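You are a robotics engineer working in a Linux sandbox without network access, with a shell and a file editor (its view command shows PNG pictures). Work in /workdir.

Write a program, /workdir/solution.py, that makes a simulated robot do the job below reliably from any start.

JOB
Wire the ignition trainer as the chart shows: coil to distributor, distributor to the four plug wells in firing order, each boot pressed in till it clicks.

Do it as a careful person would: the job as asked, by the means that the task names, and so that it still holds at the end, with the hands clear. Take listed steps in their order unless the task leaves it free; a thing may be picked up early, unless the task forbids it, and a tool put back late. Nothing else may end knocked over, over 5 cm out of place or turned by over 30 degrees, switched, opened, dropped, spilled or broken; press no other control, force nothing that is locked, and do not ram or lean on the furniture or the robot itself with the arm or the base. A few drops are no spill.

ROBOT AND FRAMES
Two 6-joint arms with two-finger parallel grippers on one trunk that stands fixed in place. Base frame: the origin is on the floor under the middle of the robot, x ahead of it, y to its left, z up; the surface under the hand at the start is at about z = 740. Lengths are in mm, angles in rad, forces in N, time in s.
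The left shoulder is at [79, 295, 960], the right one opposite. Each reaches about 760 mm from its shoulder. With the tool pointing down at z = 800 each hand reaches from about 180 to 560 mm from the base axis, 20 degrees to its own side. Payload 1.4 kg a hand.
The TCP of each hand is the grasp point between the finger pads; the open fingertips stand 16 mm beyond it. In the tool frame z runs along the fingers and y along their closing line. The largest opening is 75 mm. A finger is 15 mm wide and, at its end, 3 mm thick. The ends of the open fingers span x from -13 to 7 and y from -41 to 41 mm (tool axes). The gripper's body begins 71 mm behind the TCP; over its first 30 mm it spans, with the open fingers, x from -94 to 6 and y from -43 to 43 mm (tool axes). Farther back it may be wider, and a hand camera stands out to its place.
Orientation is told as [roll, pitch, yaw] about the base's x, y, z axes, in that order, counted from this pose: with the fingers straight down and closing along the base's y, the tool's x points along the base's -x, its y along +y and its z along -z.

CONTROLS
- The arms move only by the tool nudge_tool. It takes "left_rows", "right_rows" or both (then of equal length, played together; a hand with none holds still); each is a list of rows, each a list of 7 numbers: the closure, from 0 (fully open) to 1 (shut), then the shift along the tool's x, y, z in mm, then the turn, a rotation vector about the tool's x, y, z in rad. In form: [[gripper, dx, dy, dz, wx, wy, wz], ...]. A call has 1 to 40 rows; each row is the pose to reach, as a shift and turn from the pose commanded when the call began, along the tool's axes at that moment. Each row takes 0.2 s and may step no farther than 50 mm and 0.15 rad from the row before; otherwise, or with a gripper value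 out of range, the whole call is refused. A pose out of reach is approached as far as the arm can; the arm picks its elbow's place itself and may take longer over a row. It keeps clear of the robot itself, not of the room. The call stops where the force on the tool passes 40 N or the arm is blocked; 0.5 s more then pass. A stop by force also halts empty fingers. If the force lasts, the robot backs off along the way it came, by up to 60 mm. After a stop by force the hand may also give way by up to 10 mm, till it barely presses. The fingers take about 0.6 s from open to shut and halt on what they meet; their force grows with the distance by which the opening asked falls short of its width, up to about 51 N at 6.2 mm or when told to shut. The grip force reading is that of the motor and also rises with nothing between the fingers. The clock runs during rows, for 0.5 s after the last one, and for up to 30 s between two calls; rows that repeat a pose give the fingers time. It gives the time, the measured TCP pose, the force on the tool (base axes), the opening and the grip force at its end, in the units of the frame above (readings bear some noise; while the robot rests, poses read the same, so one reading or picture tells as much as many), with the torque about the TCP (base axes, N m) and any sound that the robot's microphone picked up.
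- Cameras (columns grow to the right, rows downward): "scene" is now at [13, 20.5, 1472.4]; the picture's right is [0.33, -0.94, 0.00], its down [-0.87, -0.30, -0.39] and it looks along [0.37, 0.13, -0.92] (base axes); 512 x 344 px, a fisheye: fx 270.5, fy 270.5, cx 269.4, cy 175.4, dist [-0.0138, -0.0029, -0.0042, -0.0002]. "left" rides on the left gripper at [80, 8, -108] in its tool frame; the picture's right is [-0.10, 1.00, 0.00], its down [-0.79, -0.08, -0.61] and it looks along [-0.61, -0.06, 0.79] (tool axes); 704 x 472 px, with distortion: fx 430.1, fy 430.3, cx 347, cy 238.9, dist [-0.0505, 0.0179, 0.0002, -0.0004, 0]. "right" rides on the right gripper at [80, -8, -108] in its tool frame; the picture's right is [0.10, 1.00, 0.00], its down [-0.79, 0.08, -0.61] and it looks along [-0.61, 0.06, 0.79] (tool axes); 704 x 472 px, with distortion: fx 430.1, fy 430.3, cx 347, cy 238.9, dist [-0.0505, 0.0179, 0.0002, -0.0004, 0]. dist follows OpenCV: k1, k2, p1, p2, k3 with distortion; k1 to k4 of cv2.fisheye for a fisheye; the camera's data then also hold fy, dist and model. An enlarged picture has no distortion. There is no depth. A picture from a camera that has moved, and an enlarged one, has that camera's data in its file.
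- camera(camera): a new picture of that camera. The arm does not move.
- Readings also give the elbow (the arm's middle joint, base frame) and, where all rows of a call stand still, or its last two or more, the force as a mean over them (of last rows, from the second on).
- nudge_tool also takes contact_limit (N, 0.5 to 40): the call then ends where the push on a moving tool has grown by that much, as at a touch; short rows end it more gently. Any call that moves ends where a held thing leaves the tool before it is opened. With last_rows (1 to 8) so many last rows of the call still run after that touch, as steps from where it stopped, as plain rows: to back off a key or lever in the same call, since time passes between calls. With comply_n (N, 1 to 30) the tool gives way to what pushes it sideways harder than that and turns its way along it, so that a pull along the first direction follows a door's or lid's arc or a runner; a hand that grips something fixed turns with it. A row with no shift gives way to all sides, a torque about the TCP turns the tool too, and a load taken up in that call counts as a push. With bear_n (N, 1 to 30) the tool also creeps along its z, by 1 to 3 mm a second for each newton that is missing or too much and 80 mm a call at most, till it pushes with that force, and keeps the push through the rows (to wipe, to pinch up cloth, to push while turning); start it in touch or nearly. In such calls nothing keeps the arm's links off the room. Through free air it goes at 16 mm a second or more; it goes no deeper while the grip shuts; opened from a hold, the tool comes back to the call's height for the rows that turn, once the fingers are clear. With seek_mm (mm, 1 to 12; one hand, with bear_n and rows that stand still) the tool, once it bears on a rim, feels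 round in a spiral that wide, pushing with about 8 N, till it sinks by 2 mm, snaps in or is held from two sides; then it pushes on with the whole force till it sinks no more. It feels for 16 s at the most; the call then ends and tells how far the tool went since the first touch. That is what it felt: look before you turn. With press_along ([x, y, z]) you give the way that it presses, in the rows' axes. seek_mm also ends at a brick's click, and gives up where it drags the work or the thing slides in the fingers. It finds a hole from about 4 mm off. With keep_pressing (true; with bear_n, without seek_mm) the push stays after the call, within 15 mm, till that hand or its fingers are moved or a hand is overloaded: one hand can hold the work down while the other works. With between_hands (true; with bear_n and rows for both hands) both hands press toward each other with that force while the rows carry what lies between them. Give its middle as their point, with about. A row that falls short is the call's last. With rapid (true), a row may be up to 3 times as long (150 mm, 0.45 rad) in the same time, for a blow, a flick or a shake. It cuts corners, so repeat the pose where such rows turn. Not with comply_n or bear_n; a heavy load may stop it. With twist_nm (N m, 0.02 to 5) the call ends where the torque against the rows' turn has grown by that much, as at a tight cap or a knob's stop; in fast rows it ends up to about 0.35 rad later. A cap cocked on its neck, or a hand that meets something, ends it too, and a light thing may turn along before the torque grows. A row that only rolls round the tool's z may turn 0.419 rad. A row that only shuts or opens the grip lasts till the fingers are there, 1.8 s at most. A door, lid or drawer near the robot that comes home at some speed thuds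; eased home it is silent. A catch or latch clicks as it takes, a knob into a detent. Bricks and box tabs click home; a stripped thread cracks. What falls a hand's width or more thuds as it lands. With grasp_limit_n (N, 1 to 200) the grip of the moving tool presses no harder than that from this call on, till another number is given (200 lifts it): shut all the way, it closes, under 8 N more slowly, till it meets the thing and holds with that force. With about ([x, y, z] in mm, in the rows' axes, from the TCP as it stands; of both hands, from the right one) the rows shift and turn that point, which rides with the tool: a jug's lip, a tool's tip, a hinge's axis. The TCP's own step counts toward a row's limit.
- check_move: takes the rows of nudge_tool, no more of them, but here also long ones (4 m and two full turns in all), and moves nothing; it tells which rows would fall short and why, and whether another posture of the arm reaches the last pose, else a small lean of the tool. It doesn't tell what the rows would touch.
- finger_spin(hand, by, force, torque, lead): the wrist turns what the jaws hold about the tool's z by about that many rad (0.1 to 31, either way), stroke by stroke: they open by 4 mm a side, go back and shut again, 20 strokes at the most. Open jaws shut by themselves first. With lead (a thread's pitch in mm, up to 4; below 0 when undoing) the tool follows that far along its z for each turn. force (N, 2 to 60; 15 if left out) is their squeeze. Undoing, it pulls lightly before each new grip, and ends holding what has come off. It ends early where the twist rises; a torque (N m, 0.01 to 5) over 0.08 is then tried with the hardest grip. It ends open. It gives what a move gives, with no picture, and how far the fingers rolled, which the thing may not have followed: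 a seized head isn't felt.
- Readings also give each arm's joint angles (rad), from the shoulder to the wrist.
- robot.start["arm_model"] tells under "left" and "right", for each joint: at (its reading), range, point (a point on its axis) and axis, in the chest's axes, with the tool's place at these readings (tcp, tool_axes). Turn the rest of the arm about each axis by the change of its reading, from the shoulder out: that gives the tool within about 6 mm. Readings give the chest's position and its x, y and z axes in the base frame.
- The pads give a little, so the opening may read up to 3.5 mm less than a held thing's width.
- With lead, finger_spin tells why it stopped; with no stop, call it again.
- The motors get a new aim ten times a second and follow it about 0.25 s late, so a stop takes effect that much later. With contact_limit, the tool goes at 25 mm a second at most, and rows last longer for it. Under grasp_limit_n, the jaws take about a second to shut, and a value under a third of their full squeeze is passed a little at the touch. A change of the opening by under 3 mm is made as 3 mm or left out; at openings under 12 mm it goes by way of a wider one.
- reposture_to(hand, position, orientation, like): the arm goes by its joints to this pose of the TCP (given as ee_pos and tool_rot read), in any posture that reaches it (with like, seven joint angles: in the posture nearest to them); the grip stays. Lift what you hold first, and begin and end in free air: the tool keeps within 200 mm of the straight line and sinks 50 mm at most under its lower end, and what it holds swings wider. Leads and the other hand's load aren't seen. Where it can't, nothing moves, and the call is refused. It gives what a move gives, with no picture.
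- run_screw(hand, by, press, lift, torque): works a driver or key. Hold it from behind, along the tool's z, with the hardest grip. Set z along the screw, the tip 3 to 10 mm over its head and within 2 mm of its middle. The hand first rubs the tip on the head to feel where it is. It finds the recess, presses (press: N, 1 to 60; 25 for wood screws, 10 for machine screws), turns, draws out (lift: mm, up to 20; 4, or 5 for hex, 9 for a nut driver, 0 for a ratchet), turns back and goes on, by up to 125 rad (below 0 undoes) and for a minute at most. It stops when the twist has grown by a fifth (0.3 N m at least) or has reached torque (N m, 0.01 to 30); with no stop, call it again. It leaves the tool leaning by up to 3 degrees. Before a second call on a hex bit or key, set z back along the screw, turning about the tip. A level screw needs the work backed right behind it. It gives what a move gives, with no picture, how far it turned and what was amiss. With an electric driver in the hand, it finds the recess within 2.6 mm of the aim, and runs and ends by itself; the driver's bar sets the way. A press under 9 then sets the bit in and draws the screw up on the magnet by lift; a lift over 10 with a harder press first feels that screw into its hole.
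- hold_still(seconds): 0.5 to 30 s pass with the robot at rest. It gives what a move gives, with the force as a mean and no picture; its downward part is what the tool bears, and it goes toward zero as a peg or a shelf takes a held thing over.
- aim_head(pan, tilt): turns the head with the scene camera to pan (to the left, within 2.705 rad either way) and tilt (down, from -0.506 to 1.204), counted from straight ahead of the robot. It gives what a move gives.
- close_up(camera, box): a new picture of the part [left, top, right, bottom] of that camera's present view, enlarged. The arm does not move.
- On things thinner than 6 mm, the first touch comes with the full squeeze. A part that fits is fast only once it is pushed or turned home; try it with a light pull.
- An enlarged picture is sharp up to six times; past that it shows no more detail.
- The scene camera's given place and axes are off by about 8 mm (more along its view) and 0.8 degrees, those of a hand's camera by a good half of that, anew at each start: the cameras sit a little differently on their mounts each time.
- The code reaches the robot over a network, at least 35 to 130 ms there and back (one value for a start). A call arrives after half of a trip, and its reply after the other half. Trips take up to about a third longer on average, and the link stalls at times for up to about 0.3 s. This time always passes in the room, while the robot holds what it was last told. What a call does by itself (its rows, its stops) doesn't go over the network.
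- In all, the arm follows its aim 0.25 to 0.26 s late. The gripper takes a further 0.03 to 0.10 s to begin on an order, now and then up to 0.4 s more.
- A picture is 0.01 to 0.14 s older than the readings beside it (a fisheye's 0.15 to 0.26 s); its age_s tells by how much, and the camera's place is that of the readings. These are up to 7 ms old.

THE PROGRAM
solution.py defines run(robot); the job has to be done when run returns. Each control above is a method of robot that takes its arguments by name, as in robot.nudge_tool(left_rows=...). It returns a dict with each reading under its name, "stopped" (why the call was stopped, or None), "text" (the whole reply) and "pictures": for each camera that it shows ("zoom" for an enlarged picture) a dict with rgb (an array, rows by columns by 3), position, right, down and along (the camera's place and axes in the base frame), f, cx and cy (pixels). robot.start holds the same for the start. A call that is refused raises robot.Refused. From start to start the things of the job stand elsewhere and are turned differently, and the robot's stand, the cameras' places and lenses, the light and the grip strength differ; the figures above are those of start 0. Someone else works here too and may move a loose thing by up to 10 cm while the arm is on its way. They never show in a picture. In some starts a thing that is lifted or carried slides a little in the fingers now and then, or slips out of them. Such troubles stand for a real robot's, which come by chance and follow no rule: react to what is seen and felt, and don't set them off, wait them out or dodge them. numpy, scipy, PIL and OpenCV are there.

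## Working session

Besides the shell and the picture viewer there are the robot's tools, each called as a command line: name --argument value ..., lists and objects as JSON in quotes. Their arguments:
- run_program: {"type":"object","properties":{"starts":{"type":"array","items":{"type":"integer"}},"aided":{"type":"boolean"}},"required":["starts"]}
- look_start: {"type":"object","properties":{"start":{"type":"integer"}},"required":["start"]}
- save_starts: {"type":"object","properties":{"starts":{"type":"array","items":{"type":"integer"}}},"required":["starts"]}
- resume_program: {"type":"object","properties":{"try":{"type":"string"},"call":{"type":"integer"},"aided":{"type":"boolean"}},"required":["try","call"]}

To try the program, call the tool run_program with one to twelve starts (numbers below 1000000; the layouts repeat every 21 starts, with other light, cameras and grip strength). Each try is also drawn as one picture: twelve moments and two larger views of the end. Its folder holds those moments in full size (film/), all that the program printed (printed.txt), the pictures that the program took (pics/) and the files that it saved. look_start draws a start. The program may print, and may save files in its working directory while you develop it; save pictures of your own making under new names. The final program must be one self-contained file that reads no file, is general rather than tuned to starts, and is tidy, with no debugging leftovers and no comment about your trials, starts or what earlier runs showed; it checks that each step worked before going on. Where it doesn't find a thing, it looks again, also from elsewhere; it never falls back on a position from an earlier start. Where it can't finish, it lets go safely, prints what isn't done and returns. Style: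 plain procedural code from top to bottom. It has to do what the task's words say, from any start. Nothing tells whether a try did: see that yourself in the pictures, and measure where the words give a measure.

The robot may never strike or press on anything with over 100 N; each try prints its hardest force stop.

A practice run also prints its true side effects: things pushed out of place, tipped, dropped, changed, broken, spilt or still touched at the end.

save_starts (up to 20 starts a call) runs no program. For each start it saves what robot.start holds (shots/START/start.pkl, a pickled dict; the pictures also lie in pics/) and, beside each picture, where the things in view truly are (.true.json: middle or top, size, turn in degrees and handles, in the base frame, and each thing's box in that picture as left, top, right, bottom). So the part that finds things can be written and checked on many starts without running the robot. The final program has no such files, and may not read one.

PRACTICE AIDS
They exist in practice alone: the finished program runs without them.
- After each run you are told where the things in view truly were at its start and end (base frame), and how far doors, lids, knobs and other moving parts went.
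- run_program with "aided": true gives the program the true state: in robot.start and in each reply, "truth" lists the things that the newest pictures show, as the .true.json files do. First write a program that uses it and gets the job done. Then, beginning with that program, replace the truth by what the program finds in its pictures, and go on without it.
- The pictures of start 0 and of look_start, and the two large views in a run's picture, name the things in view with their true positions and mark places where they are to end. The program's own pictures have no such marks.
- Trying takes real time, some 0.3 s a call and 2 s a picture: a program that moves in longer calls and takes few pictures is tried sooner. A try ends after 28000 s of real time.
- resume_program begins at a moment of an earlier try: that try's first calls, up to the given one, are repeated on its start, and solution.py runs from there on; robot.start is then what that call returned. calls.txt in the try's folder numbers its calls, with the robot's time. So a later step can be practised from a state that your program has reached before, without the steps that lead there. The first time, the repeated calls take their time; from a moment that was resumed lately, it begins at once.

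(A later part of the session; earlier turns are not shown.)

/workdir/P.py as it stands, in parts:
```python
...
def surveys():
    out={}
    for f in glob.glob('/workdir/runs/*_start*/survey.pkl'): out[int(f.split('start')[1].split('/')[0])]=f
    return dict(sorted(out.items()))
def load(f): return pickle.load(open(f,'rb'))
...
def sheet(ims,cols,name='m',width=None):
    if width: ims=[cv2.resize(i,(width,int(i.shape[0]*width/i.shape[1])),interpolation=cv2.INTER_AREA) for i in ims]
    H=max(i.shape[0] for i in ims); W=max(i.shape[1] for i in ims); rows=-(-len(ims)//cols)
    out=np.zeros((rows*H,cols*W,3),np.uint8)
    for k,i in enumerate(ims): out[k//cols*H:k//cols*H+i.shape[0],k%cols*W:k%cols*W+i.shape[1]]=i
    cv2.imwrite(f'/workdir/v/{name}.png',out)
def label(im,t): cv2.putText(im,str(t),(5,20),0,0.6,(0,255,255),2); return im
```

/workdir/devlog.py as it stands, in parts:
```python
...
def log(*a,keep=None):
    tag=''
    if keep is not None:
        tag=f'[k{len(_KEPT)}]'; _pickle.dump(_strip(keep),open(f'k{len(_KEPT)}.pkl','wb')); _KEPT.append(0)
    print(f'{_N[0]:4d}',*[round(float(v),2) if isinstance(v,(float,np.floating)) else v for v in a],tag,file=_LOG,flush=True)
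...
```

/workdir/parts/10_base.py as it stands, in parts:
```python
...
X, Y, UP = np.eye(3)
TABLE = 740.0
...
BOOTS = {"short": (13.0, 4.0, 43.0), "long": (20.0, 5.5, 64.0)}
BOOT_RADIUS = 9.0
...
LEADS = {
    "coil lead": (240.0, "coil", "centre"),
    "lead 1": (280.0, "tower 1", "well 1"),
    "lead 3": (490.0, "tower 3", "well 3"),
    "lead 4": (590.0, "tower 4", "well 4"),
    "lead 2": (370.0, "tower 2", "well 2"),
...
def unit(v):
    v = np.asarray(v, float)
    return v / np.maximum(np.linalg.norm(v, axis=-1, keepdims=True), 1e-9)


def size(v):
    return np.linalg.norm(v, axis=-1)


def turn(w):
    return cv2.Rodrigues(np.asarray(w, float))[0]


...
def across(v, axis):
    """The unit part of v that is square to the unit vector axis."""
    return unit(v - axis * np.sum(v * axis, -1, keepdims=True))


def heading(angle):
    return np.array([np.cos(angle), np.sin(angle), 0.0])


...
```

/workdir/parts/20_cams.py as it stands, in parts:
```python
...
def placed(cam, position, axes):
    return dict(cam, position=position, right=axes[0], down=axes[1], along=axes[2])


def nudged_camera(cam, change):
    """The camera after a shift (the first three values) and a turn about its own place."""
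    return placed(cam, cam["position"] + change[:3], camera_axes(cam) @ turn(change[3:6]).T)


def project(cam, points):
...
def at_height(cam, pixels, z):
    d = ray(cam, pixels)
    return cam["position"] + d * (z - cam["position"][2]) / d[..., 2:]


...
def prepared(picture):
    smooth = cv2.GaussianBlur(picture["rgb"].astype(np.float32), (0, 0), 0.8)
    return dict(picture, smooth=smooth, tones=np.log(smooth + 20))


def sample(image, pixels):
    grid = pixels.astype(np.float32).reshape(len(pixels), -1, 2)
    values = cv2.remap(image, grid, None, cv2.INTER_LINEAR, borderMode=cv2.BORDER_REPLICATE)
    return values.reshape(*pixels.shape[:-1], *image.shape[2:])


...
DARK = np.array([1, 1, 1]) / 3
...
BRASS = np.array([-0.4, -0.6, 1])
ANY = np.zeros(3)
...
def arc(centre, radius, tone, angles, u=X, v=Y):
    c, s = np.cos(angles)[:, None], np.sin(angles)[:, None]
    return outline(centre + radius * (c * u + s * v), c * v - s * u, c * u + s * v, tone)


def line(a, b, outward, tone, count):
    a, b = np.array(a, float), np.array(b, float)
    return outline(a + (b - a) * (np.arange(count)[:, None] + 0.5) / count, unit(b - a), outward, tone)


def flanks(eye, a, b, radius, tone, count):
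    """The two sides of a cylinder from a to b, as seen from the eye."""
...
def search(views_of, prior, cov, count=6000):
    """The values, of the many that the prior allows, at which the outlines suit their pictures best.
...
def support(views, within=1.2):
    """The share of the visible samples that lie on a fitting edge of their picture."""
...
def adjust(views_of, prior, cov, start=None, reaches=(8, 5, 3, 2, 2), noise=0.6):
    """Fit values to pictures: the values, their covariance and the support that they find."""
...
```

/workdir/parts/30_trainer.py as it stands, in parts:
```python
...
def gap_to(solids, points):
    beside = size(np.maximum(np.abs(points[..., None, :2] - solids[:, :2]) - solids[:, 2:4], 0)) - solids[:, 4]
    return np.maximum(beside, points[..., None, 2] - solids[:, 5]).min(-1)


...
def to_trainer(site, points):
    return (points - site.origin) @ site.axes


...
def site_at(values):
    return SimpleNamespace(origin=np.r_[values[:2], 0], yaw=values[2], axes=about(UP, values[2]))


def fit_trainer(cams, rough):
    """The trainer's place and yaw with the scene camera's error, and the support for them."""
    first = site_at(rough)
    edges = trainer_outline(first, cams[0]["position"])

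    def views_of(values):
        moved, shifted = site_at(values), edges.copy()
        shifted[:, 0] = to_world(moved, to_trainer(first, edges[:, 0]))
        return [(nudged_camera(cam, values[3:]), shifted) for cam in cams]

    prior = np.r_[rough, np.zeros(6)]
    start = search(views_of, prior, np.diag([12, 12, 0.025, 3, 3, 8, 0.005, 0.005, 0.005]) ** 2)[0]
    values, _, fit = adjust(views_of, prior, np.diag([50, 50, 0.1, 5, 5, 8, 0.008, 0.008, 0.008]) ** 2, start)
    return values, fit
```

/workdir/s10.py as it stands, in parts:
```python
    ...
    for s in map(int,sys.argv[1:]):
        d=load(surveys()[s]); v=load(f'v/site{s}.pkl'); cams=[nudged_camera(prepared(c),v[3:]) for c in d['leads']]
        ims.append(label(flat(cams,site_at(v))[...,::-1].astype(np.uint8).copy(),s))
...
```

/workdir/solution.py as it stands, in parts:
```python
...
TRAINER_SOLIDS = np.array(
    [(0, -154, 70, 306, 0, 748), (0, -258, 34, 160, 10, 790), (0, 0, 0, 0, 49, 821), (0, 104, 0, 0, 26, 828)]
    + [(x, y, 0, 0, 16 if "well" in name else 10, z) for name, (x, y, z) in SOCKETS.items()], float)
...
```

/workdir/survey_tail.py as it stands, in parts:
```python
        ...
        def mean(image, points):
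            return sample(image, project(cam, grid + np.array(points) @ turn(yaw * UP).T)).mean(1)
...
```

View /workdir/v/m.png

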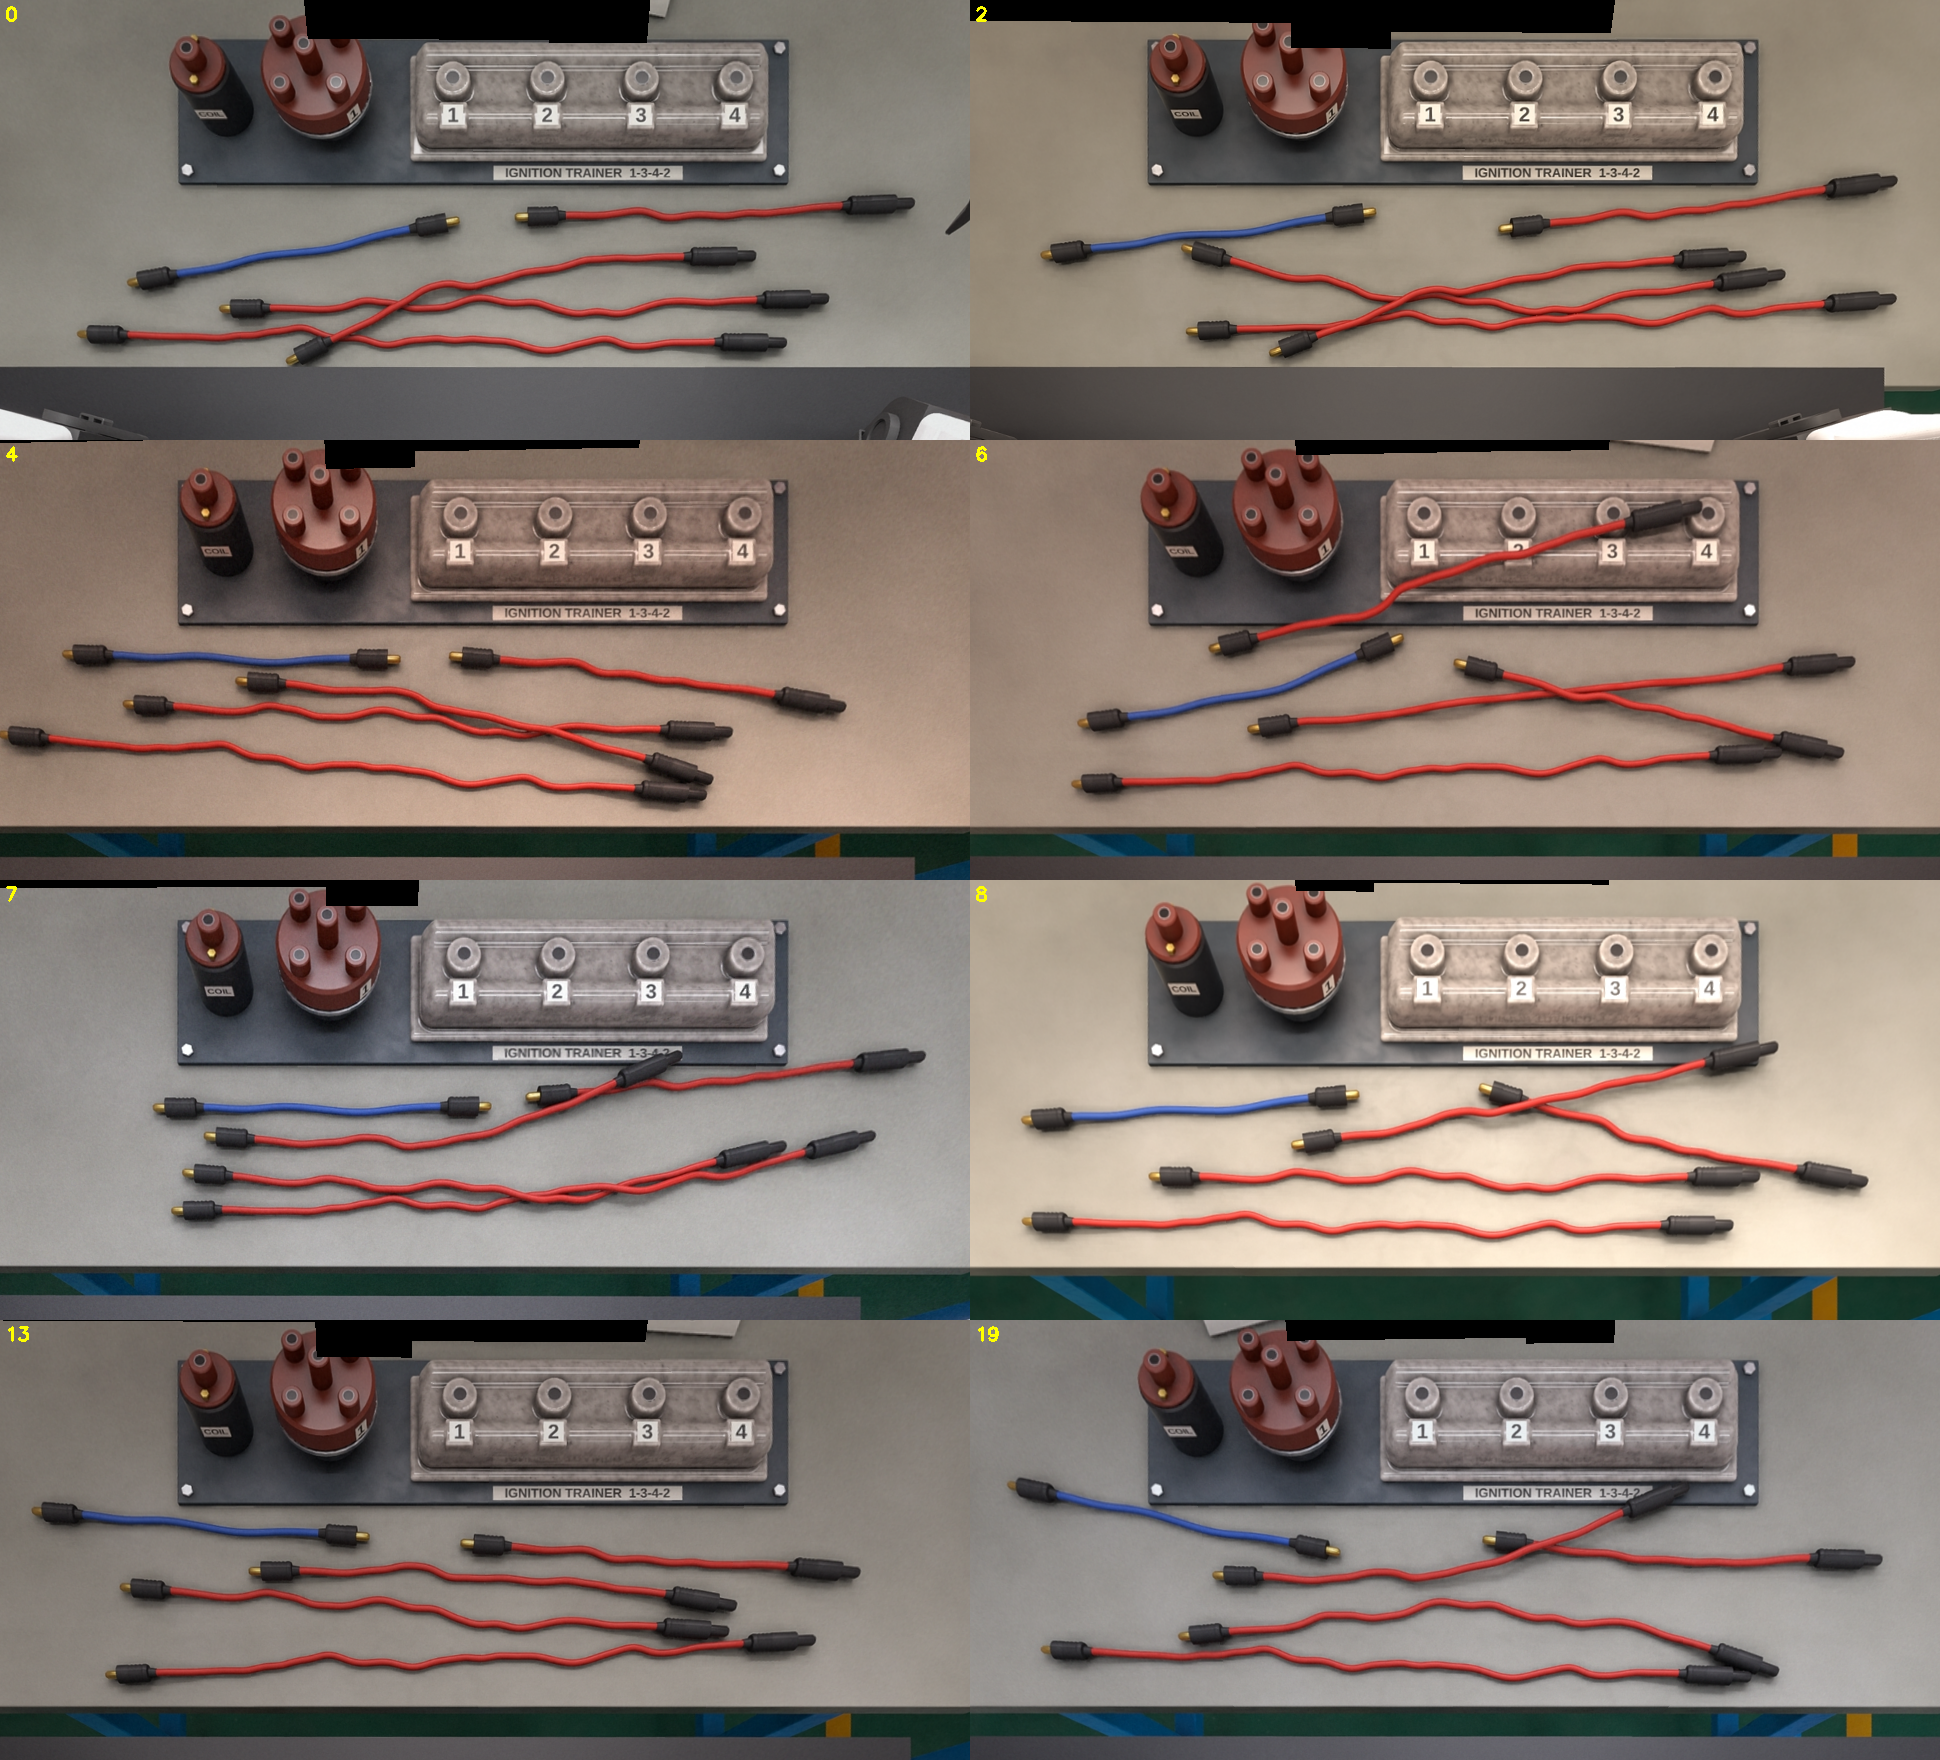

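```bash
cd /workdir
ls shots/0 shots/0/pics 2>/dev/null | head -20; python - <<'E'
import json,glob
f=glob.glob('/workdir/shots/0/**/*scene*.true.json',recursive=True)[0]
d=json.load(open(f)); print(type(d)); 
for t in (d if isinstance(d,list) else d.get('things',d))[:6]: print(t)
E
```

```text
shots/0:
pics
start.pkl

shots/0/pics:
000_left.json
000_left.png
000_left.true.json
000_right.json
000_right.png
000_right.true.json
000_scene.json
000_scene.png
000_scene.true.json
<class 'dict'>
{'name': 'blue coil lead', 'centre': [303.0, 210.0, 745.0], 'corners': [[280.0, 328.0, 749.0], [326.0, 92.0, 749.0], [326.0, 92.0, 749.0], [280.0, 328.0, 749.0]], 'top_z': 749.0, 'box': [204, 163, 281, 175]}
{'name': 'short boot', 'centre': [275.0, 355.0, 749.0], 'size': [18.0, 18.0, 43.0], 'yaw': 11.0, 'tilt': 90, 'foot_top_z': [739.0, 758.0], 'box': [188, 161, 204, 168]}
{'name': 'short boot', 'centre': [331.0, 65.0, 749.0], 'size': [18.0, 18.0, 43.0], 'yaw': -170.0, 'tilt': 90, 'foot_top_z': [739.0, 758.0], 'box': [280, 173, 299, 179]}
{'name': 'shortest red lead', 'centre': [343.0, -200.0, 745.0], 'corners': [[339.0, -60.0, 749.0], [349.0, -340.0, 749.0], [349.0, -340.0, 749.0], [339.0, -60.0, 749.0]], 'top_z': 749.0, 'box': [332, 185, 415, 214]}
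{'name': 'short boot', 'centre': [338.0, -33.0, 749.0], 'size': [18.0, 18.0, 43.0], 'yaw': 3.0, 'tilt': 90, 'foot_top_z': [740.0, 758.0], 'box': [315, 181, 332, 189]}
{'name': 'long boot', 'centre': [350.0, -378.0, 749.0], 'size': [18.0, 18.0, 64.0], 'yaw': -178.0, 'tilt': 90, 'foot_top_z': [740.0, 758.0], 'box': [414, 206, 434, 218]}
```

```bash
cd /workdir && cat > parts/35_boots.py <<'E'


# ---------------------------------------------------------------- boots in pictures

def ramp(values, low, high):
    return np.clip((values - low) / (high - low), 0, 1).astype(np.float32)


def tinted(cam, cast=0.0):
    """The picture with maps of its light, and of how much each pixel looks like cord, brass or rubber."""
    r, g, b = np.moveaxis(cam["tones"] - cast, -1, 0)
    red, blue = ramp(r - g, 0.55, 0.85), ramp(b - r, 0.4, 0.7)
    brass = ramp(g - b, 0.1, 0.25) * ramp(r - b, 0.25, 0.45) * (1 - red)
    light = np.max([r, g, b], 0).astype(np.float32)
    level = np.percentile(light, 65)
    return dict(cam, red=red, blue=blue, brass=brass, light=light,
                rubber=ramp(level - light, 0.15, 0.4) * (1 - red) * (1 - blue))


def boot_merit(cam, kind, colour, backs, axes):
    """How much the picture looks like a boot that begins at each back and points along each axis."""
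    nose, radius, length = BOOTS[kind]
    side = unit(np.cross(axes, backs - cam["position"]))

    def look(name, alongs, asides=(0,)):
        along, aside = np.array(list(itertools.product(alongs, asides)), float).T[:, :, None]
        return sample(cam[name], project(cam, backs[:, None] + along * axes[:, None] + aside * side[:, None]))

    body, snout = np.linspace(4, length - nose - 4, 4), length - nose + np.array([0.35, 0.65]) * nose
    cord = look(colour, (-10, -14, -19)).mean(1)
    dark = look("rubber", body, (-5.5, 0, 5.5)).mean(1) * (0.6 + 0.4 * look("rubber", (-3,))[:, 0])
    front = look("brass" if kind == "short" else "rubber", snout).mean(1)
    level = np.median(look("light", body, (-4, 4)), 1)[:, None]
    around = np.c_[look("light", body, (-12.5, 12.5)), look("light", snout, (-radius - 4, radius + 4)),
                   look("light", (length + 4,), (-2, 2)), look("light", (-5,), (-8, 8))]
    return cord * dark * (0.25 + 0.75 * front) * (0.25 + 0.75 * ramp(around - level, 0.05, 0.35).mean(1))


def boot_outline(boot, eye, squeezed=False):
    """A boot's edges as seen from the eye; of one between the fingers only those of its front."""
    nose, radius, length = BOOTS[boot.kind]
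    tip, axis, tone = boot.tip, boot.axis, BRASS if boot.kind == "short" else DARK
    toward = across(eye - tip, axis)

    def face(back, r, tone, angles, outward):
        centre = tip - back * axis
        edges = arc(centre, r, tone, np.array(angles), np.cross(axis, toward),
                    toward * np.sign((centre - eye) @ outward))
        edges[:, 2] = outward
        return edges

    corners = (0.35, 0.7, np.pi - 0.7, np.pi - 0.35)
    parts = [flanks(eye, tip - 3.5 * axis, tip - (nose - 1.5) * axis, radius, tone, 6),
             face(0, radius - 1.7, tone, (0.9, 1.57, 2.24), axis), face(nose, 8.3, DARK, corners, axis)]
    if not squeezed:
        parts += [flanks(eye, tip - (nose + 1) * axis, tip - (length - 3) * axis, 8.9, DARK, 8),
                  face(length, 7.5, DARK, corners, -axis),
                  flanks(eye, tip - (length + 8) * axis, tip - (length + 13) * axis, 4, ANY, 2)]
    return np.concatenate(parts)


def moved_boot(boot, values):
    """The boot after a shift of its middle and a turn about it."""
    half, axis = BOOTS[boot.kind][2] / 2, turn(values[3:6]) @ boot.axis
    return SimpleNamespace(**{**vars(boot), "tip": boot.tip + values[:3] + half * (axis - boot.axis), "axis": axis})


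def fit_boot(cams, boot, spread):
    """Fit a boot to pictures, given the spread of its shift and turn. Gives the boot and the support."""
    def views_of(values):
        moved = moved_boot(boot, values)
        return [(cam, boot_outline(moved, cam["position"])) for cam in cams]

    cov = np.diag(spread) ** 2
    values, _, fit = adjust(views_of, np.zeros(6), cov, search(views_of, np.zeros(6), cov, 3000)[0], (5, 3, 2, 2), 0.8)
    return moved_boot(boot, values), fit
E
cat > parts/55_look.py <<'E'


# ---------------------------------------------------------------- finding the leads

FLAT_FROM, FLAT_SIZE = np.array([110.0, 400, TABLE + BOOT_RADIUS]), (470, 1100)  # far left corner; rows, columns


def flat_view(site, cams):
    """Pictures of the scene camera joined into one that looks straight down, a pixel to the mm."""
    eye, (rows, columns) = cams[0]["position"], FLAT_SIZE
    down, right, f = (FLAT_FROM - to_trainer(site, eye)) * (1, 1, -1)
    view = placed({"f": f, "cx": right, "cy": down}, eye, -site.axes.T[[1, 0, 2]])
    points = at_height(view, np.stack(np.meshgrid(np.arange(columns), np.arange(rows)), -1), FLAT_FROM[2])
    rgb, best = np.zeros((rows, columns, 3), np.float32), np.zeros((rows, columns))
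    for cam in cams:
        pixels = project(cam, points)
        inside = np.minimum(pixels, np.subtract(cam["rgb"].shape[1::-1], 1) - pixels).min(-1)
        rgb = np.where((inside > best)[..., None], sample(cam["rgb"].astype(np.float32), pixels), rgb)
        best = np.maximum(best, inside)
    table = np.median(rgb[200:380][best[200:380] > 0], 0)
    rgb[best == 0] = table
    cast = np.log(table + 20)
    return tinted(prepared(dict(view, rgb=rgb.astype(np.uint8))), cast - cast.mean())


def resting_places(site, cam, pixels):
    """Where things seen at these pixels are, if they lie on the table or on the trainer."""
    heights = np.arange(860, TABLE + BOOT_RADIUS - 1, -3.0)
    places = at_height(cam, pixels[:, None], heights[:, None])
    lands = gap_to(TRAINER_SOLIDS, to_trainer(site, places - BOOT_RADIUS * UP)) < 0
    lands[:, -1] = True
    return places[np.arange(len(pixels)), lands.argmax(1)]


def cord_ends(cam, colour, reach, step):
    """Pixels of dark rubber that have the cord's colour within reach (px)."""
    near = cv2.dilate(cam[colour], np.ones((2 * reach + 1,) * 2, np.uint8))
    return step * np.argwhere(((near > 0.6) & (cam["rubber"] > 0.6))[::step, ::step])[:, ::-1].astype(float)


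def loose_boots(site, view):
    """The boots that lie about, the surest first."""
    found, ways = [], np.array([heading(angle) for angle in np.linspace(0, 2 * np.pi, 60, endpoint=False)])
    for kind, colour in (("short", "blue"), ("short", "red"), ("long", "red")):
        pixels = cord_ends(view, colour, 8, 2)
        backs = np.repeat(resting_places(site, view, pixels), len(ways), 0)
        axes = np.tile(ways, (len(pixels), 1))
        likely = np.flatnonzero([sample(view[colour], project(view, (back - 10 * ways)[:, None]))[:, 0] > 0.5
                                 for back in backs[::len(ways)]])
        for chunk in np.array_split(likely, 1 + len(likely) // 20000) if len(likely) else ():
            merit = boot_merit(view, kind, colour, backs[chunk], axes[chunk])
            found += [(m, kind, colour, backs[k], axes[k]) for m, k in zip(merit, chunk) if m > 0.3]
    boots = []
    for merit, kind, colour, back, axis in sorted(found, key=lambda entry: -entry[0]):
        if all(size(back + 15 * axis - other.back - 15 * other.axis) > 14 and size(back - other.back) > 14
               for other in boots):
            boots.append(SimpleNamespace(kind=kind, colour=colour, tip=back + BOOTS[kind][2] * axis, axis=axis,
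                                         back=back, merit=merit))
    return boots


def cord_lengths(view, boots):
    """The shortest ways (mm) through the cords' colours from each boot to each other."""
    cord = np.maximum(view["red"], view["blue"])[::2, ::2] > 0.5
    index = np.arange(cord.size).reshape(cord.shape)
    near = ndimage.binary_dilation(cord, iterations=9)
    starts, ends, costs = [], [], []
    for step in ((0, 1), (1, 0), (1, 1), (1, -1), (1, 2), (1, -2), (2, 1), (2, -1)):
        a = np.argwhere(near[2:-2, 2:-2]) + 2
        b = a + step
        starts.append(index[tuple(a.T)])
        ends.append(index[tuple(b.T)])
        costs.append(2 * np.hypot(*step) * np.where(cord[tuple(a.T)] & cord[tuple(b.T)], 1, 2.5))
    graph = coo_matrix((np.concatenate(costs), (np.concatenate(starts), np.concatenate(ends))), (cord.size,) * 2)
    pixels = project(view, [boot.back - 10 * boot.axis for boot in boots]) / 2
    nodes = index[tuple(np.clip(np.round(pixels[:, ::-1]).astype(int), 0, np.subtract(cord.shape, 1)).T)]
    return dijkstra(graph, directed=False, indices=nodes)[:, nodes] + 20
E
cat > s11.py <<'E'
from P import *
import sys,json,time
ims=[]
for s in map(int,sys.argv[1:]):
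    d=load(surveys()[s]); v=load(f'v/site{s}.pkl'); cams=[nudged_camera(prepared(c),v[3:]) for c in d['leads']]; site=site_at(v)
    t=time.time(); view=flat_view(site,cams); t1=time.time(); boots=loose_boots(site,view); t2=time.time(); L=cord_lengths(view,boots)
    T=json.load(open(f'shots/{s}/pics/000_scene.true.json')); T=[t for t in T['things'] if 'boot' in t['name']]
    out=[]
    im=view['rgb'][...,::-1].copy()
    for k,b in enumerate(boots):
        m=(b.tip+b.back)/2; tt=min(T,key=lambda t:size(m-t['centre'])); e=size(m-tt['centre'])
        out.append(f"{b.kind[0]}{b.colour[0]}{b.merit:.2f}/{e:.0f}")
        p=project(view,[b.back,b.tip]).astype(int); cv2.line(im,tuple(p[0]),tuple(p[1]),(0,255,0) if b.kind=='short' else (255,255,0),1); cv2.putText(im,str(k),tuple(p[0]+(0,-12)),0,.5,(255,255,255))
    print(s,' '.join(out),f'{t1-t:.1f} {t2-t1:.1f} {time.time()-t2:.1f}')
    ims.append(label(im,s))
sheet(ims[:6],2,width=900)
E
python s11.py 0 2 4 6 7 19 1 3 5 8 11 13 16
```

```text
0 lr1.00/5 lr1.00/5 lr1.00/6 sb0.99/4 sr0.99/3 sb0.99/1 lr0.98/6 sr0.96/2 sr0.95/4 sr0.91/3 lr0.65/9 lr0.60/9 lr0.56/19 lr0.56/21 lr0.54/17 lr0.52/27 lr0.49/19 lr0.47/17 lr0.41/28 lr0.38/33 lr0.31/78 lr0.31/24 0.6 0.9 0.2
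2 sb1.00/6 lr1.00/5 lr1.00/6 lr1.00/5 sb1.00/7 sr0.99/9 lr0.99/6 sr0.98/8 sr0.98/8 sr0.87/8 lr0.64/18 lr0.62/13 lr0.58/20 lr0.51/20 lr0.51/18 lr0.47/22 lr0.46/18 sb0.39/7 lr0.38/39 lr0.34/38 lr0.34/22 lr0.30/29 0.4 0.6 0.1
4 lr1.00/14 lr1.00/14 lr0.99/15 sr0.98/15 sb0.98/11 lr0.98/13 sr0.97/12 sb0.95/11 sr0.93/10 lr0.81/22 sr0.77/10 lr0.75/23 lr0.68/20 lr0.68/25 lr0.67/19 lr0.64/19 lr0.58/21 lr0.56/33 lr0.42/105 lr0.38/26 lr0.36/39 lr0.36/32 lr0.35/35 lr0.34/24 lr0.33/37 lr0.31/91 lr0.31/81 sb0.30/225 sb0.30/218 0.3 0.9 0.1
6 lr1.00/20 sr1.00/21 sb0.99/19 sb0.99/20 sr0.97/21 sr0.97/21 lr0.93/18 lr0.92/24 lr0.92/16 lr0.75/69 sr0.73/22 lr0.65/12 lr0.62/30 lr0.60/30 lr0.59/64 lr0.58/55 sb0.58/110 lr0.56/10 lr0.55/9 lr0.55/12 lr0.54/79 lr0.52/58 lr0.51/12 lr0.50/24 lr0.49/39 lr0.49/61 lr0.47/18 lr0.47/82 lr0.45/39 lr0.45/40 lr0.45/80 lr0.43/92 lr0.40/80 lr0.40/142 lr0.39/16 lr0.39/72 lr0.36/123 lr0.34/23 lr0.31/26 lr0.30/46 lr0.30/53 lr0.30/67 lr0.30/137 0.3 1.7 0.3
7 sb1.00/7 sb1.00/7 lr1.00/6 lr1.00/6 lr0.99/8 sr0.99/7 lr0.98/11 sr0.95/8 sr0.92/7 sr0.91/9 lr0.80/12 lr0.74/12 lr0.70/9 lr0.65/15 lr0.54/21 lr0.47/44 lr0.47/103 lr0.47/9 lr0.44/36 lr0.42/100 lr0.42/23 lr0.42/25 lr0.40/103 lr0.39/15 lr0.33/79 lr0.33/26 lr0.32/105 0.5 1.4 0.2
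19 sb1.00/7 sr1.00/5 lr1.00/9 sr0.99/6 sb0.94/9 lr0.93/10 lr0.88/13 sr0.84/9 lr0.83/8 sr0.83/7 lr0.69/14 lr0.69/7 lr0.64/26 lr0.56/3 sb0.51/106 lr0.51/3 lr0.46/5 lr0.45/30 lr0.42/16 lr0.37/18 lr0.37/20 lr0.34/42 lr0.30/163 sb0.30/114 lr0.30/18 0.5 1.5 0.2
1 sb1.00/22 lr1.00/24 lr1.00/23 lr1.00/23 lr1.00/18 sr0.96/20 sr0.94/18 sr0.88/19 sb0.87/21 lr0.70/16 lr0.69/15 sr0.67/20 lr0.66/38 lr0.59/37 lr0.53/40 sb0.49/167 lr0.48/17 lr0.40/16 lr0.40/39 lr0.40/52 lr0.37/140 lr0.34/158 sb0.34/168 lr0.32/112 lr0.31/55 lr0.30/169 0.4 1.1 0.2
3 sb1.00/5 sr1.00/9 lr1.00/4 lr1.00/3 lr1.00/4 sr0.99/9 lr0.99/3 sb0.98/8 sr0.87/9 lr0.67/12 lr0.63/14 lr0.62/14 sr0.60/12 sb0.59/155 lr0.59/14 lr0.56/17 lr0.56/13 lr0.48/15 lr0.41/26 lr0.40/28 lr0.33/30 lr0.33/150 lr0.32/29 lr0.32/19 sb0.30/16 0.6 1.1 0.1
5 sr1.00/16 lr1.00/14 sr0.98/18 lr0.98/17 lr0.97/15 lr0.94/16 sb0.93/21 sr0.85/20 lr0.78/17 sb0.72/135 sr0.69/15 lr0.69/33 lr0.68/33 lr0.65/25 lr0.65/23 lr0.64/31 sr0.63/22 lr0.61/16 lr0.59/28 lr0.52/18 lr0.52/28 lr0.47/46 lr0.45/25 lr0.43/57 lr0.43/41 lr0.37/32 lr0.35/45 sb0.35/140 lr0.34/58 lr0.34/48 lr0.31/43 lr0.30/57 0.3 0.9 0.1
8 sr1.00/13 lr1.00/7 lr1.00/8 sb1.00/9 sb0.99/10 lr0.99/9 sr0.99/10 lr0.98/14 sr0.82/11 sr0.71/10 lr0.68/15 lr0.67/23 lr0.65/18 lr0.64/16 lr0.59/16 lr0.59/13 lr0.58/23 sb0.57/144 lr0.56/10 lr0.54/22 lr0.48/21 lr0.48/2 sb0.47/167 sb0.43/145 lr0.41/28 sb0.38/159 sb0.38/156 lr0.37/44 lr0.36/34 lr0.34/14 sb0.31/137 0.3 1.2 0.2
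11 sr1.00/4 lr1.00/7 lr1.00/7 lr1.00/7 sb1.00/6 sb0.98/3 lr0.98/7 sr0.97/5 sr0.93/4 sr0.79/3 lr0.75/22 lr0.72/17 lr0.69/6 lr0.66/3 lr0.61/5 lr0.58/23 lr0.56/12 lr0.50/12 lr0.49/4 lr0.43/20 lr0.40/38 sb0.39/76 lr0.39/37 lr0.32/26 sb0.32/10 lr0.30/27 0.4 1.3 0.2
13 sb1.00/9 lr1.00/7 lr1.00/10 lr1.00/8 lr1.00/8 sr0.99/4 sr0.98/5 sb0.98/7 sr0.84/5 sr0.76/4 lr0.74/6 lr0.62/8 lr0.62/26 lr0.61/6 lr0.58/7 lr0.58/23 lr0.55/14 lr0.54/24 lr0.52/31 sb0.46/96 lr0.43/18 lr0.43/29 lr0.38/18 lr0.35/42 lr0.35/18 lr0.35/39 lr0.32/37 lr0.31/16 0.4 1.3 0.2
16 sb1.00/6 sr1.00/8 lr1.00/3 lr1.00/5 lr1.00/5 sr1.00/8 lr0.99/7 sb0.97/8 sr0.93/9 lr0.88/2 lr0.78/8 lr0.70/10 lr0.64/13 lr0.63/16 lr0.60/13 lr0.55/15 lr0.53/13 lr0.50/21 lr0.38/12 lr0.37/30 lr0.36/29 lr0.35/50 lr0.35/32 lr0.34/34 lr0.33/29 lr0.33/27 lr0.33/96 lr0.31/17 lr0.30/65 0.4 1.0 0.1
```

```bash
cd /workdir && cat > s12.py <<'E'
from P import *
import sys
ims=[]
for s in (5,6):
    d=load(surveys()[s]); v=load(f'v/site{s}.pkl'); cams=[nudged_camera(prepared(c),v[3:]) for c in d['leads']]; site=site_at(v)
    view=flat_view(site,cams)
    ims+=[view['rgb'][:,50:1000,::-1],(np.stack([view['rubber']+view['blue'],view['rubber']+view['brass'],np.maximum(view['red'],view['rubber'])],-1).clip(0,1)*255).astype(np.uint8)[:,50:1000]]
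sheet(ims,2,width=900)
E
python s12.py
```

```text
(no output)
```

View /workdir/v/m.png

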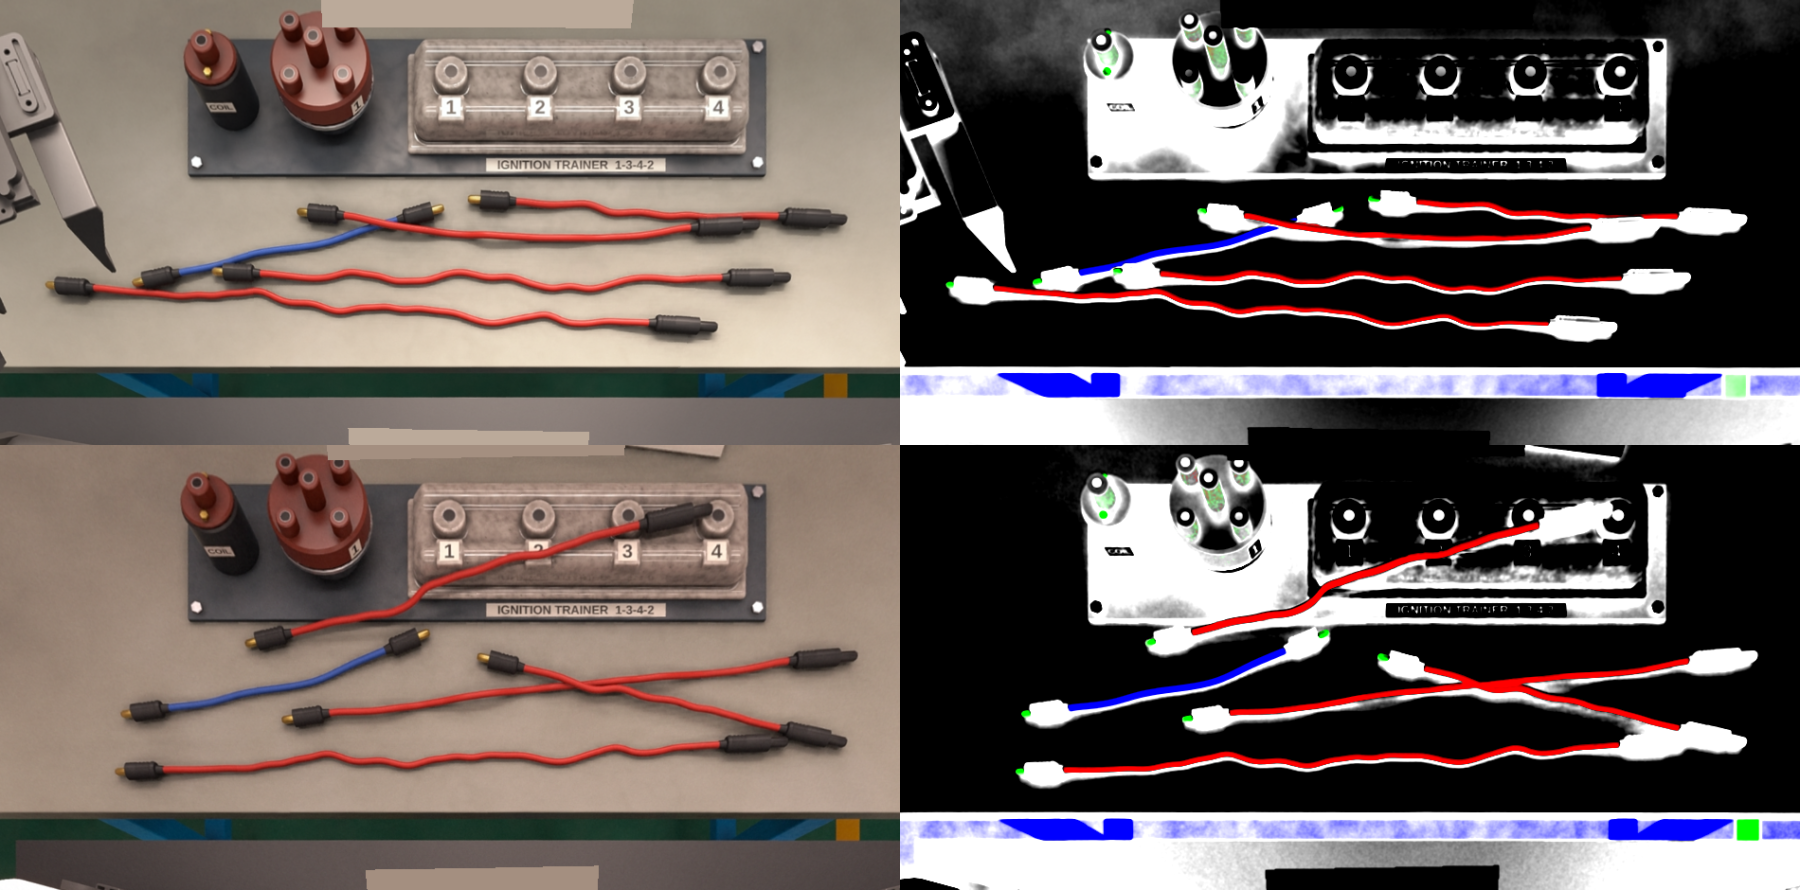

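```bash
cd /workdir && python - <<'E'
s=open('parts/35_boots.py').read()
s=s.replace("rubber=ramp(level - light, 0.15, 0.4)","rubber=ramp(level - light, 0.3, 0.55)")
s=s.replace("cord = look(colour, (-10, -14, -19)).mean(1)","cord = np.sort(look(colour, (-9, -12, -16, -20, -25)), 1)[:, 2:].mean(1)")
s=s.replace("return cord * dark * (0.25 + 0.75 * front) * (0.25 + 0.75 * ramp(around - level, 0.05, 0.35).mean(1))","return cord * dark ** 2 * (0.1 + 0.9 * front) * (0.2 + 0.8 * ramp(around - level, 0.1, 0.35).mean(1) ** 2)")
open('parts/35_boots.py','w').write(s)
s=open('parts/55_look.py').read()
i=s.index('def cord_lengths')
s=s[:i]+'''def cord_lengths(view, boots):
    """The shortest ways (mm) from each boot to each other, along cords and under other boots."""
    cord = np.maximum(view["red"], view["blue"])[::2, ::2] > 0.5
    way = ndimage.binary_dilation(cord, iterations=2) | (ndimage.binary_dilation(cord, iterations=14)
                                                         & (view["rubber"][::2, ::2] > 0.5))
    index, a = np.arange(cord.size).reshape(cord.shape), np.argwhere(way[2:-2, 2:-2]) + 2
    steps = np.array([(0, 1), (1, 0), (1, 1), (1, -1), (1, 2), (1, -2), (2, 1), (2, -1)])
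    a, b = tuple(np.tile(a, (len(steps), 1)).T), tuple((a + steps[:, None]).reshape(-1, 2).T)
    costs = 2 * np.hypot(*np.subtract(a, b)) * np.where(cord[a] & cord[b], 1, 1.2)
    graph = coo_matrix((costs, (index[a], index[b])), (cord.size,) * 2)
    pixels = project(view, [boot.back - 10 * boot.axis for boot in boots]) / 2
    nodes = index[tuple(np.clip(np.round(pixels[:, ::-1]).astype(int), 0, np.subtract(cord.shape, 1)).T)]
    return dijkstra(graph, directed=False, indices=nodes)[:, nodes] + 20


def ends_of(lead):
    """The colour of a lead, and the kinds of its two boots."""
    return ("blue", "short", "short") if lead == "coil lead" else ("red", "short", "long")


def sort_out(view, boots, leads):
    """Give each boot its odds of belonging to each of the leads, by the lengths of the cords between."""
    lengths, choices = cord_lengths(view, boots), []
    for lead in leads:
        colour, *kinds = ends_of(lead)
        first, second = ([k for k, boot in enumerate(boots) if (boot.colour, boot.kind) == (colour, kind)]
                         for kind in kinds)
        options = [(boots[a].merit * boots[b].merit / (1 + ((lengths[a, b] - LEADS[lead][0]) / 14) ** 4), a, b)
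                   for a in first for b in second if a != b]
        options += [(0.01 * boots[a].merit, a) for a in first + second]
        choices.append(sorted(options, reverse=True)[:9] + [(0.003,)])
    odds, total = np.zeros((len(boots), len(leads))), 0
    for choice in itertools.product(*choices):
        used = [k for option in choice for k in option[1:]]
        if len(set(used)) == len(used):
            weight = np.prod([option[0] for option in choice])
            total += weight
            for column, option in enumerate(choice):
                odds[list(option[1:]), column] += weight
    for boot, row in zip(boots, odds / total):
        boot.odds = dict(zip(leads, row))
'''
open('parts/55_look.py','w').write(s)
E
cat > s11.py <<'E'
from P import *
import sys,json,time
ims=[]
for s in map(int,sys.argv[1:]):
    d=load(surveys()[s]); v=load(f'v/site{s}.pkl'); cams=[nudged_camera(prepared(c),v[3:]) for c in d['leads']]; site=site_at(v)
    t=time.time(); view=flat_view(site,cams); t1=time.time(); boots=loose_boots(site,view); t2=time.time(); L=cord_lengths(view,boots); sort_out(view,boots,list(LEADS))
    T=json.load(open(f'shots/{s}/pics/000_scene.true.json'))['things']; own=None; TB=[]
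    for t_ in T:
        if 'lead' in t_['name']: own=t_['name']; 
        elif 'boot' in t_['name']: TB.append((np.array(t_['centre']),own))
    M=np.array([(b.tip+b.back)/2 for b in boots]); C=np.array([c for c,_ in TB]); D=C[None]-M[:,None]; off=np.median(D[np.arange(len(M)),size(D).argmin(1)][:8],0)
    out=[]
    im=view['rgb'][...,::-1].copy()
    for k,b in enumerate(boots):
        e=size(C-M[k]-off); j=e.argmin(); best=max(b.odds,key=b.odds.get)
        out.append(f"{b.kind[0]}{b.merit:.2f}/{e[j]:.0f}:{best[-1]}{b.odds[best]:.1f}={j//2}")
        p=project(view,[b.back,b.tip]).astype(int); cv2.line(im,tuple(p[0]),tuple(p[1]),(0,255,0) if b.kind=='short' else (255,255,0),1); cv2.putText(im,str(k),tuple(p[0]+(0,-12)),0,.5,(255,255,255))
    print(s,' '.join(out),f'{time.time()-t:.1f}')
    if s in(13,1): print([ (o,round(L[size(M+off-TB[2*i][0]).argmin(),size(M+off-TB[2*i+1][0]).argmin()])) for i,o in enumerate([TB[2*i][1] for i in range(5)])])
    ims.append(label(im,s))
sheet(ims[:6],2,width=900)
E
python s11.py 0 2 4 6 7 19 1 3 5 8 11 13 16
```

```text
0 l1.00/1:11.0=1 l1.00/1:40.5=2 s0.98/3:d1.0=0 s0.94/2:20.8=2 s0.93/1:d1.0=0 l0.92/2:30.9=3 l0.91/4:40.4=4 s0.82/4:11.0=1 s0.80/2:30.9=3 s0.76/2:40.9=4 l0.33/12:10.0=2 1.6
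2 s1.00/1:d1.0=0 s1.00/1:d1.0=0 l1.00/1:10.9=1 l1.00/4:20.9=2 l1.00/3:30.9=3 s0.96/2:30.5=4 s0.95/3:10.9=1 s0.94/2:20.9=2 l0.92/1:40.8=4 s0.84/1:30.5=3 2.1
4 l0.99/5:11.0=1 l0.97/7:40.9=4 l0.95/8:30.5=2 s0.93/5:11.0=1 s0.93/2:d1.0=0 l0.92/5:20.4=3 s0.91/5:d1.0=0 s0.91/3:20.9=2 s0.85/6:30.9=3 s0.68/6:40.8=4 l0.55/12:d0.0=3 l0.43/11:d0.0=2 l0.33/16:d0.0=1 2.8
6 l1.00/7:10.4=3 s0.99/1:d1.0=0 s0.98/4:d1.0=0 s0.97/2:10.9=1 s0.95/2:30.9=3 l0.92/8:20.5=2 s0.91/2:20.5=2 l0.84/7:40.7=4 l0.80/10:30.5=1 s0.67/5:40.7=4 l0.39/61:d0.0=0 s0.33/107:d0.0=1 3.1
7 s1.00/2:d1.0=0 s1.00/1:d1.0=0 l0.99/2:40.9=4 l0.98/2:10.8=1 s0.97/2:20.9=2 l0.94/3:30.8=3 l0.93/6:20.9=2 s0.86/1:30.4=3 s0.82/0:10.8=1 s0.82/2:40.5=4 l0.48/9:10.1=4 1.7
19 l1.00/5:10.3=1 s1.00/2:20.7=2 s1.00/0:d1.0=0 s0.95/2:31.0=3 s0.89/3:d0.9=0 l0.86/5:30.2=3 s0.80/2:10.9=1 l0.79/7:20.7=2 s0.76/2:40.6=4 l0.66/8:40.5=4 l0.39/16:30.5=4 l0.33/14:10.6=2 2.0
1 s1.00/1:d1.0=0 l1.00/3:10.7=1 l1.00/2:20.6=2 l0.98/1:30.9=3 l0.94/0:40.8=4 s0.94/1:21.0=2 s0.93/4:11.0=1 s0.83/2:30.9=3 s0.81/1:d1.0=0 s0.59/2:40.7=4 l0.33/15:20.4=2 l0.33/12:d0.0=1 l0.31/11:d0.0=2 l0.31/17:10.3=1 2.4
[('blue coil lead', 251), ('shortest red lead', 290), ('short red lead', 384), ('long red lead', 509), ('longest red lead', 613)]
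3 s1.00/5:11.0=1 l1.00/3:11.0=1 s1.00/3:d1.0=0 l0.99/2:30.9=3 s0.99/6:21.0=2 l0.98/3:40.9=4 s0.98/6:d1.0=0 l0.94/3:21.0=2 s0.84/7:30.9=3 s0.50/10:40.8=4 l0.31/14:d0.0=3 2.6
5 l1.00/5:10.2=1 l0.99/3:20.6=2 l0.98/2:40.7=4 s0.97/2:11.0=1 s0.88/1:20.6=2 s0.87/6:d0.6=0 l0.81/3:30.5=3 s0.75/6:30.6=3 s0.72/5:30.2=0 l0.56/4:10.4=2 s0.53/8:40.5=4 s0.51/130:d0.3=3 l0.47/17:20.2=2 l0.45/13:30.2=1 l0.44/14:10.4=2 l0.37/19:d0.0=3 l0.31/26:10.0=4 2.7
8 l1.00/2:30.7=1 s0.99/1:d1.0=0 s0.99/4:30.7=2 s0.99/1:d1.0=0 s0.97/2:40.7=3 l0.97/1:10.4=3 l0.96/12:20.4=2 l0.92/4:40.3=4 s0.78/2:40.3=4 s0.57/1:10.9=1 l0.38/5:10.5=3 l0.37/16:40.6=3 l0.34/10:d0.0=2 l0.31/17:d0.0=3 1.9
11 l1.00/5:30.8=3 s0.99/4:11.0=1 s0.99/1:d1.0=0 s0.98/3:d1.0=0 l0.98/2:20.5=2 l0.96/2:10.9=1 s0.90/1:20.9=2 s0.88/1:40.8=4 l0.87/1:40.7=4 s0.75/3:30.7=3 l0.45/9:10.1=2 l0.45/20:20.5=2 l0.30/9:40.2=1 1.6
13 s1.00/1:d1.0=0 l1.00/3:20.8=2 l1.00/0:40.3=4 l0.99/1:10.9=1 l0.99/0:30.6=3 s0.98/4:10.9=1 s0.97/2:20.7=2 s0.95/1:d1.0=0 s0.81/3:30.5=3 s0.69/4:40.8=4 l0.31/12:30.3=2 l0.30/9:40.5=2 2.6
[('blue coil lead', 254), ('shortest red lead', 291), ('short red lead', 384), ('long red lead', 510), ('longest red lead', 611)]
16 s1.00/1:d1.0=0 s0.99/3:11.0=1 l0.99/2:11.0=1 l0.95/3:40.9=4 l0.94/1:30.9=3 s0.94/2:d1.0=0 s0.89/2:30.9=3 s0.88/3:20.9=2 l0.84/5:20.9=2 s0.82/2:40.9=4 l0.52/1:30.0=2 l0.36/15:30.0=2 l0.30/8:d0.0=3 2.5
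```

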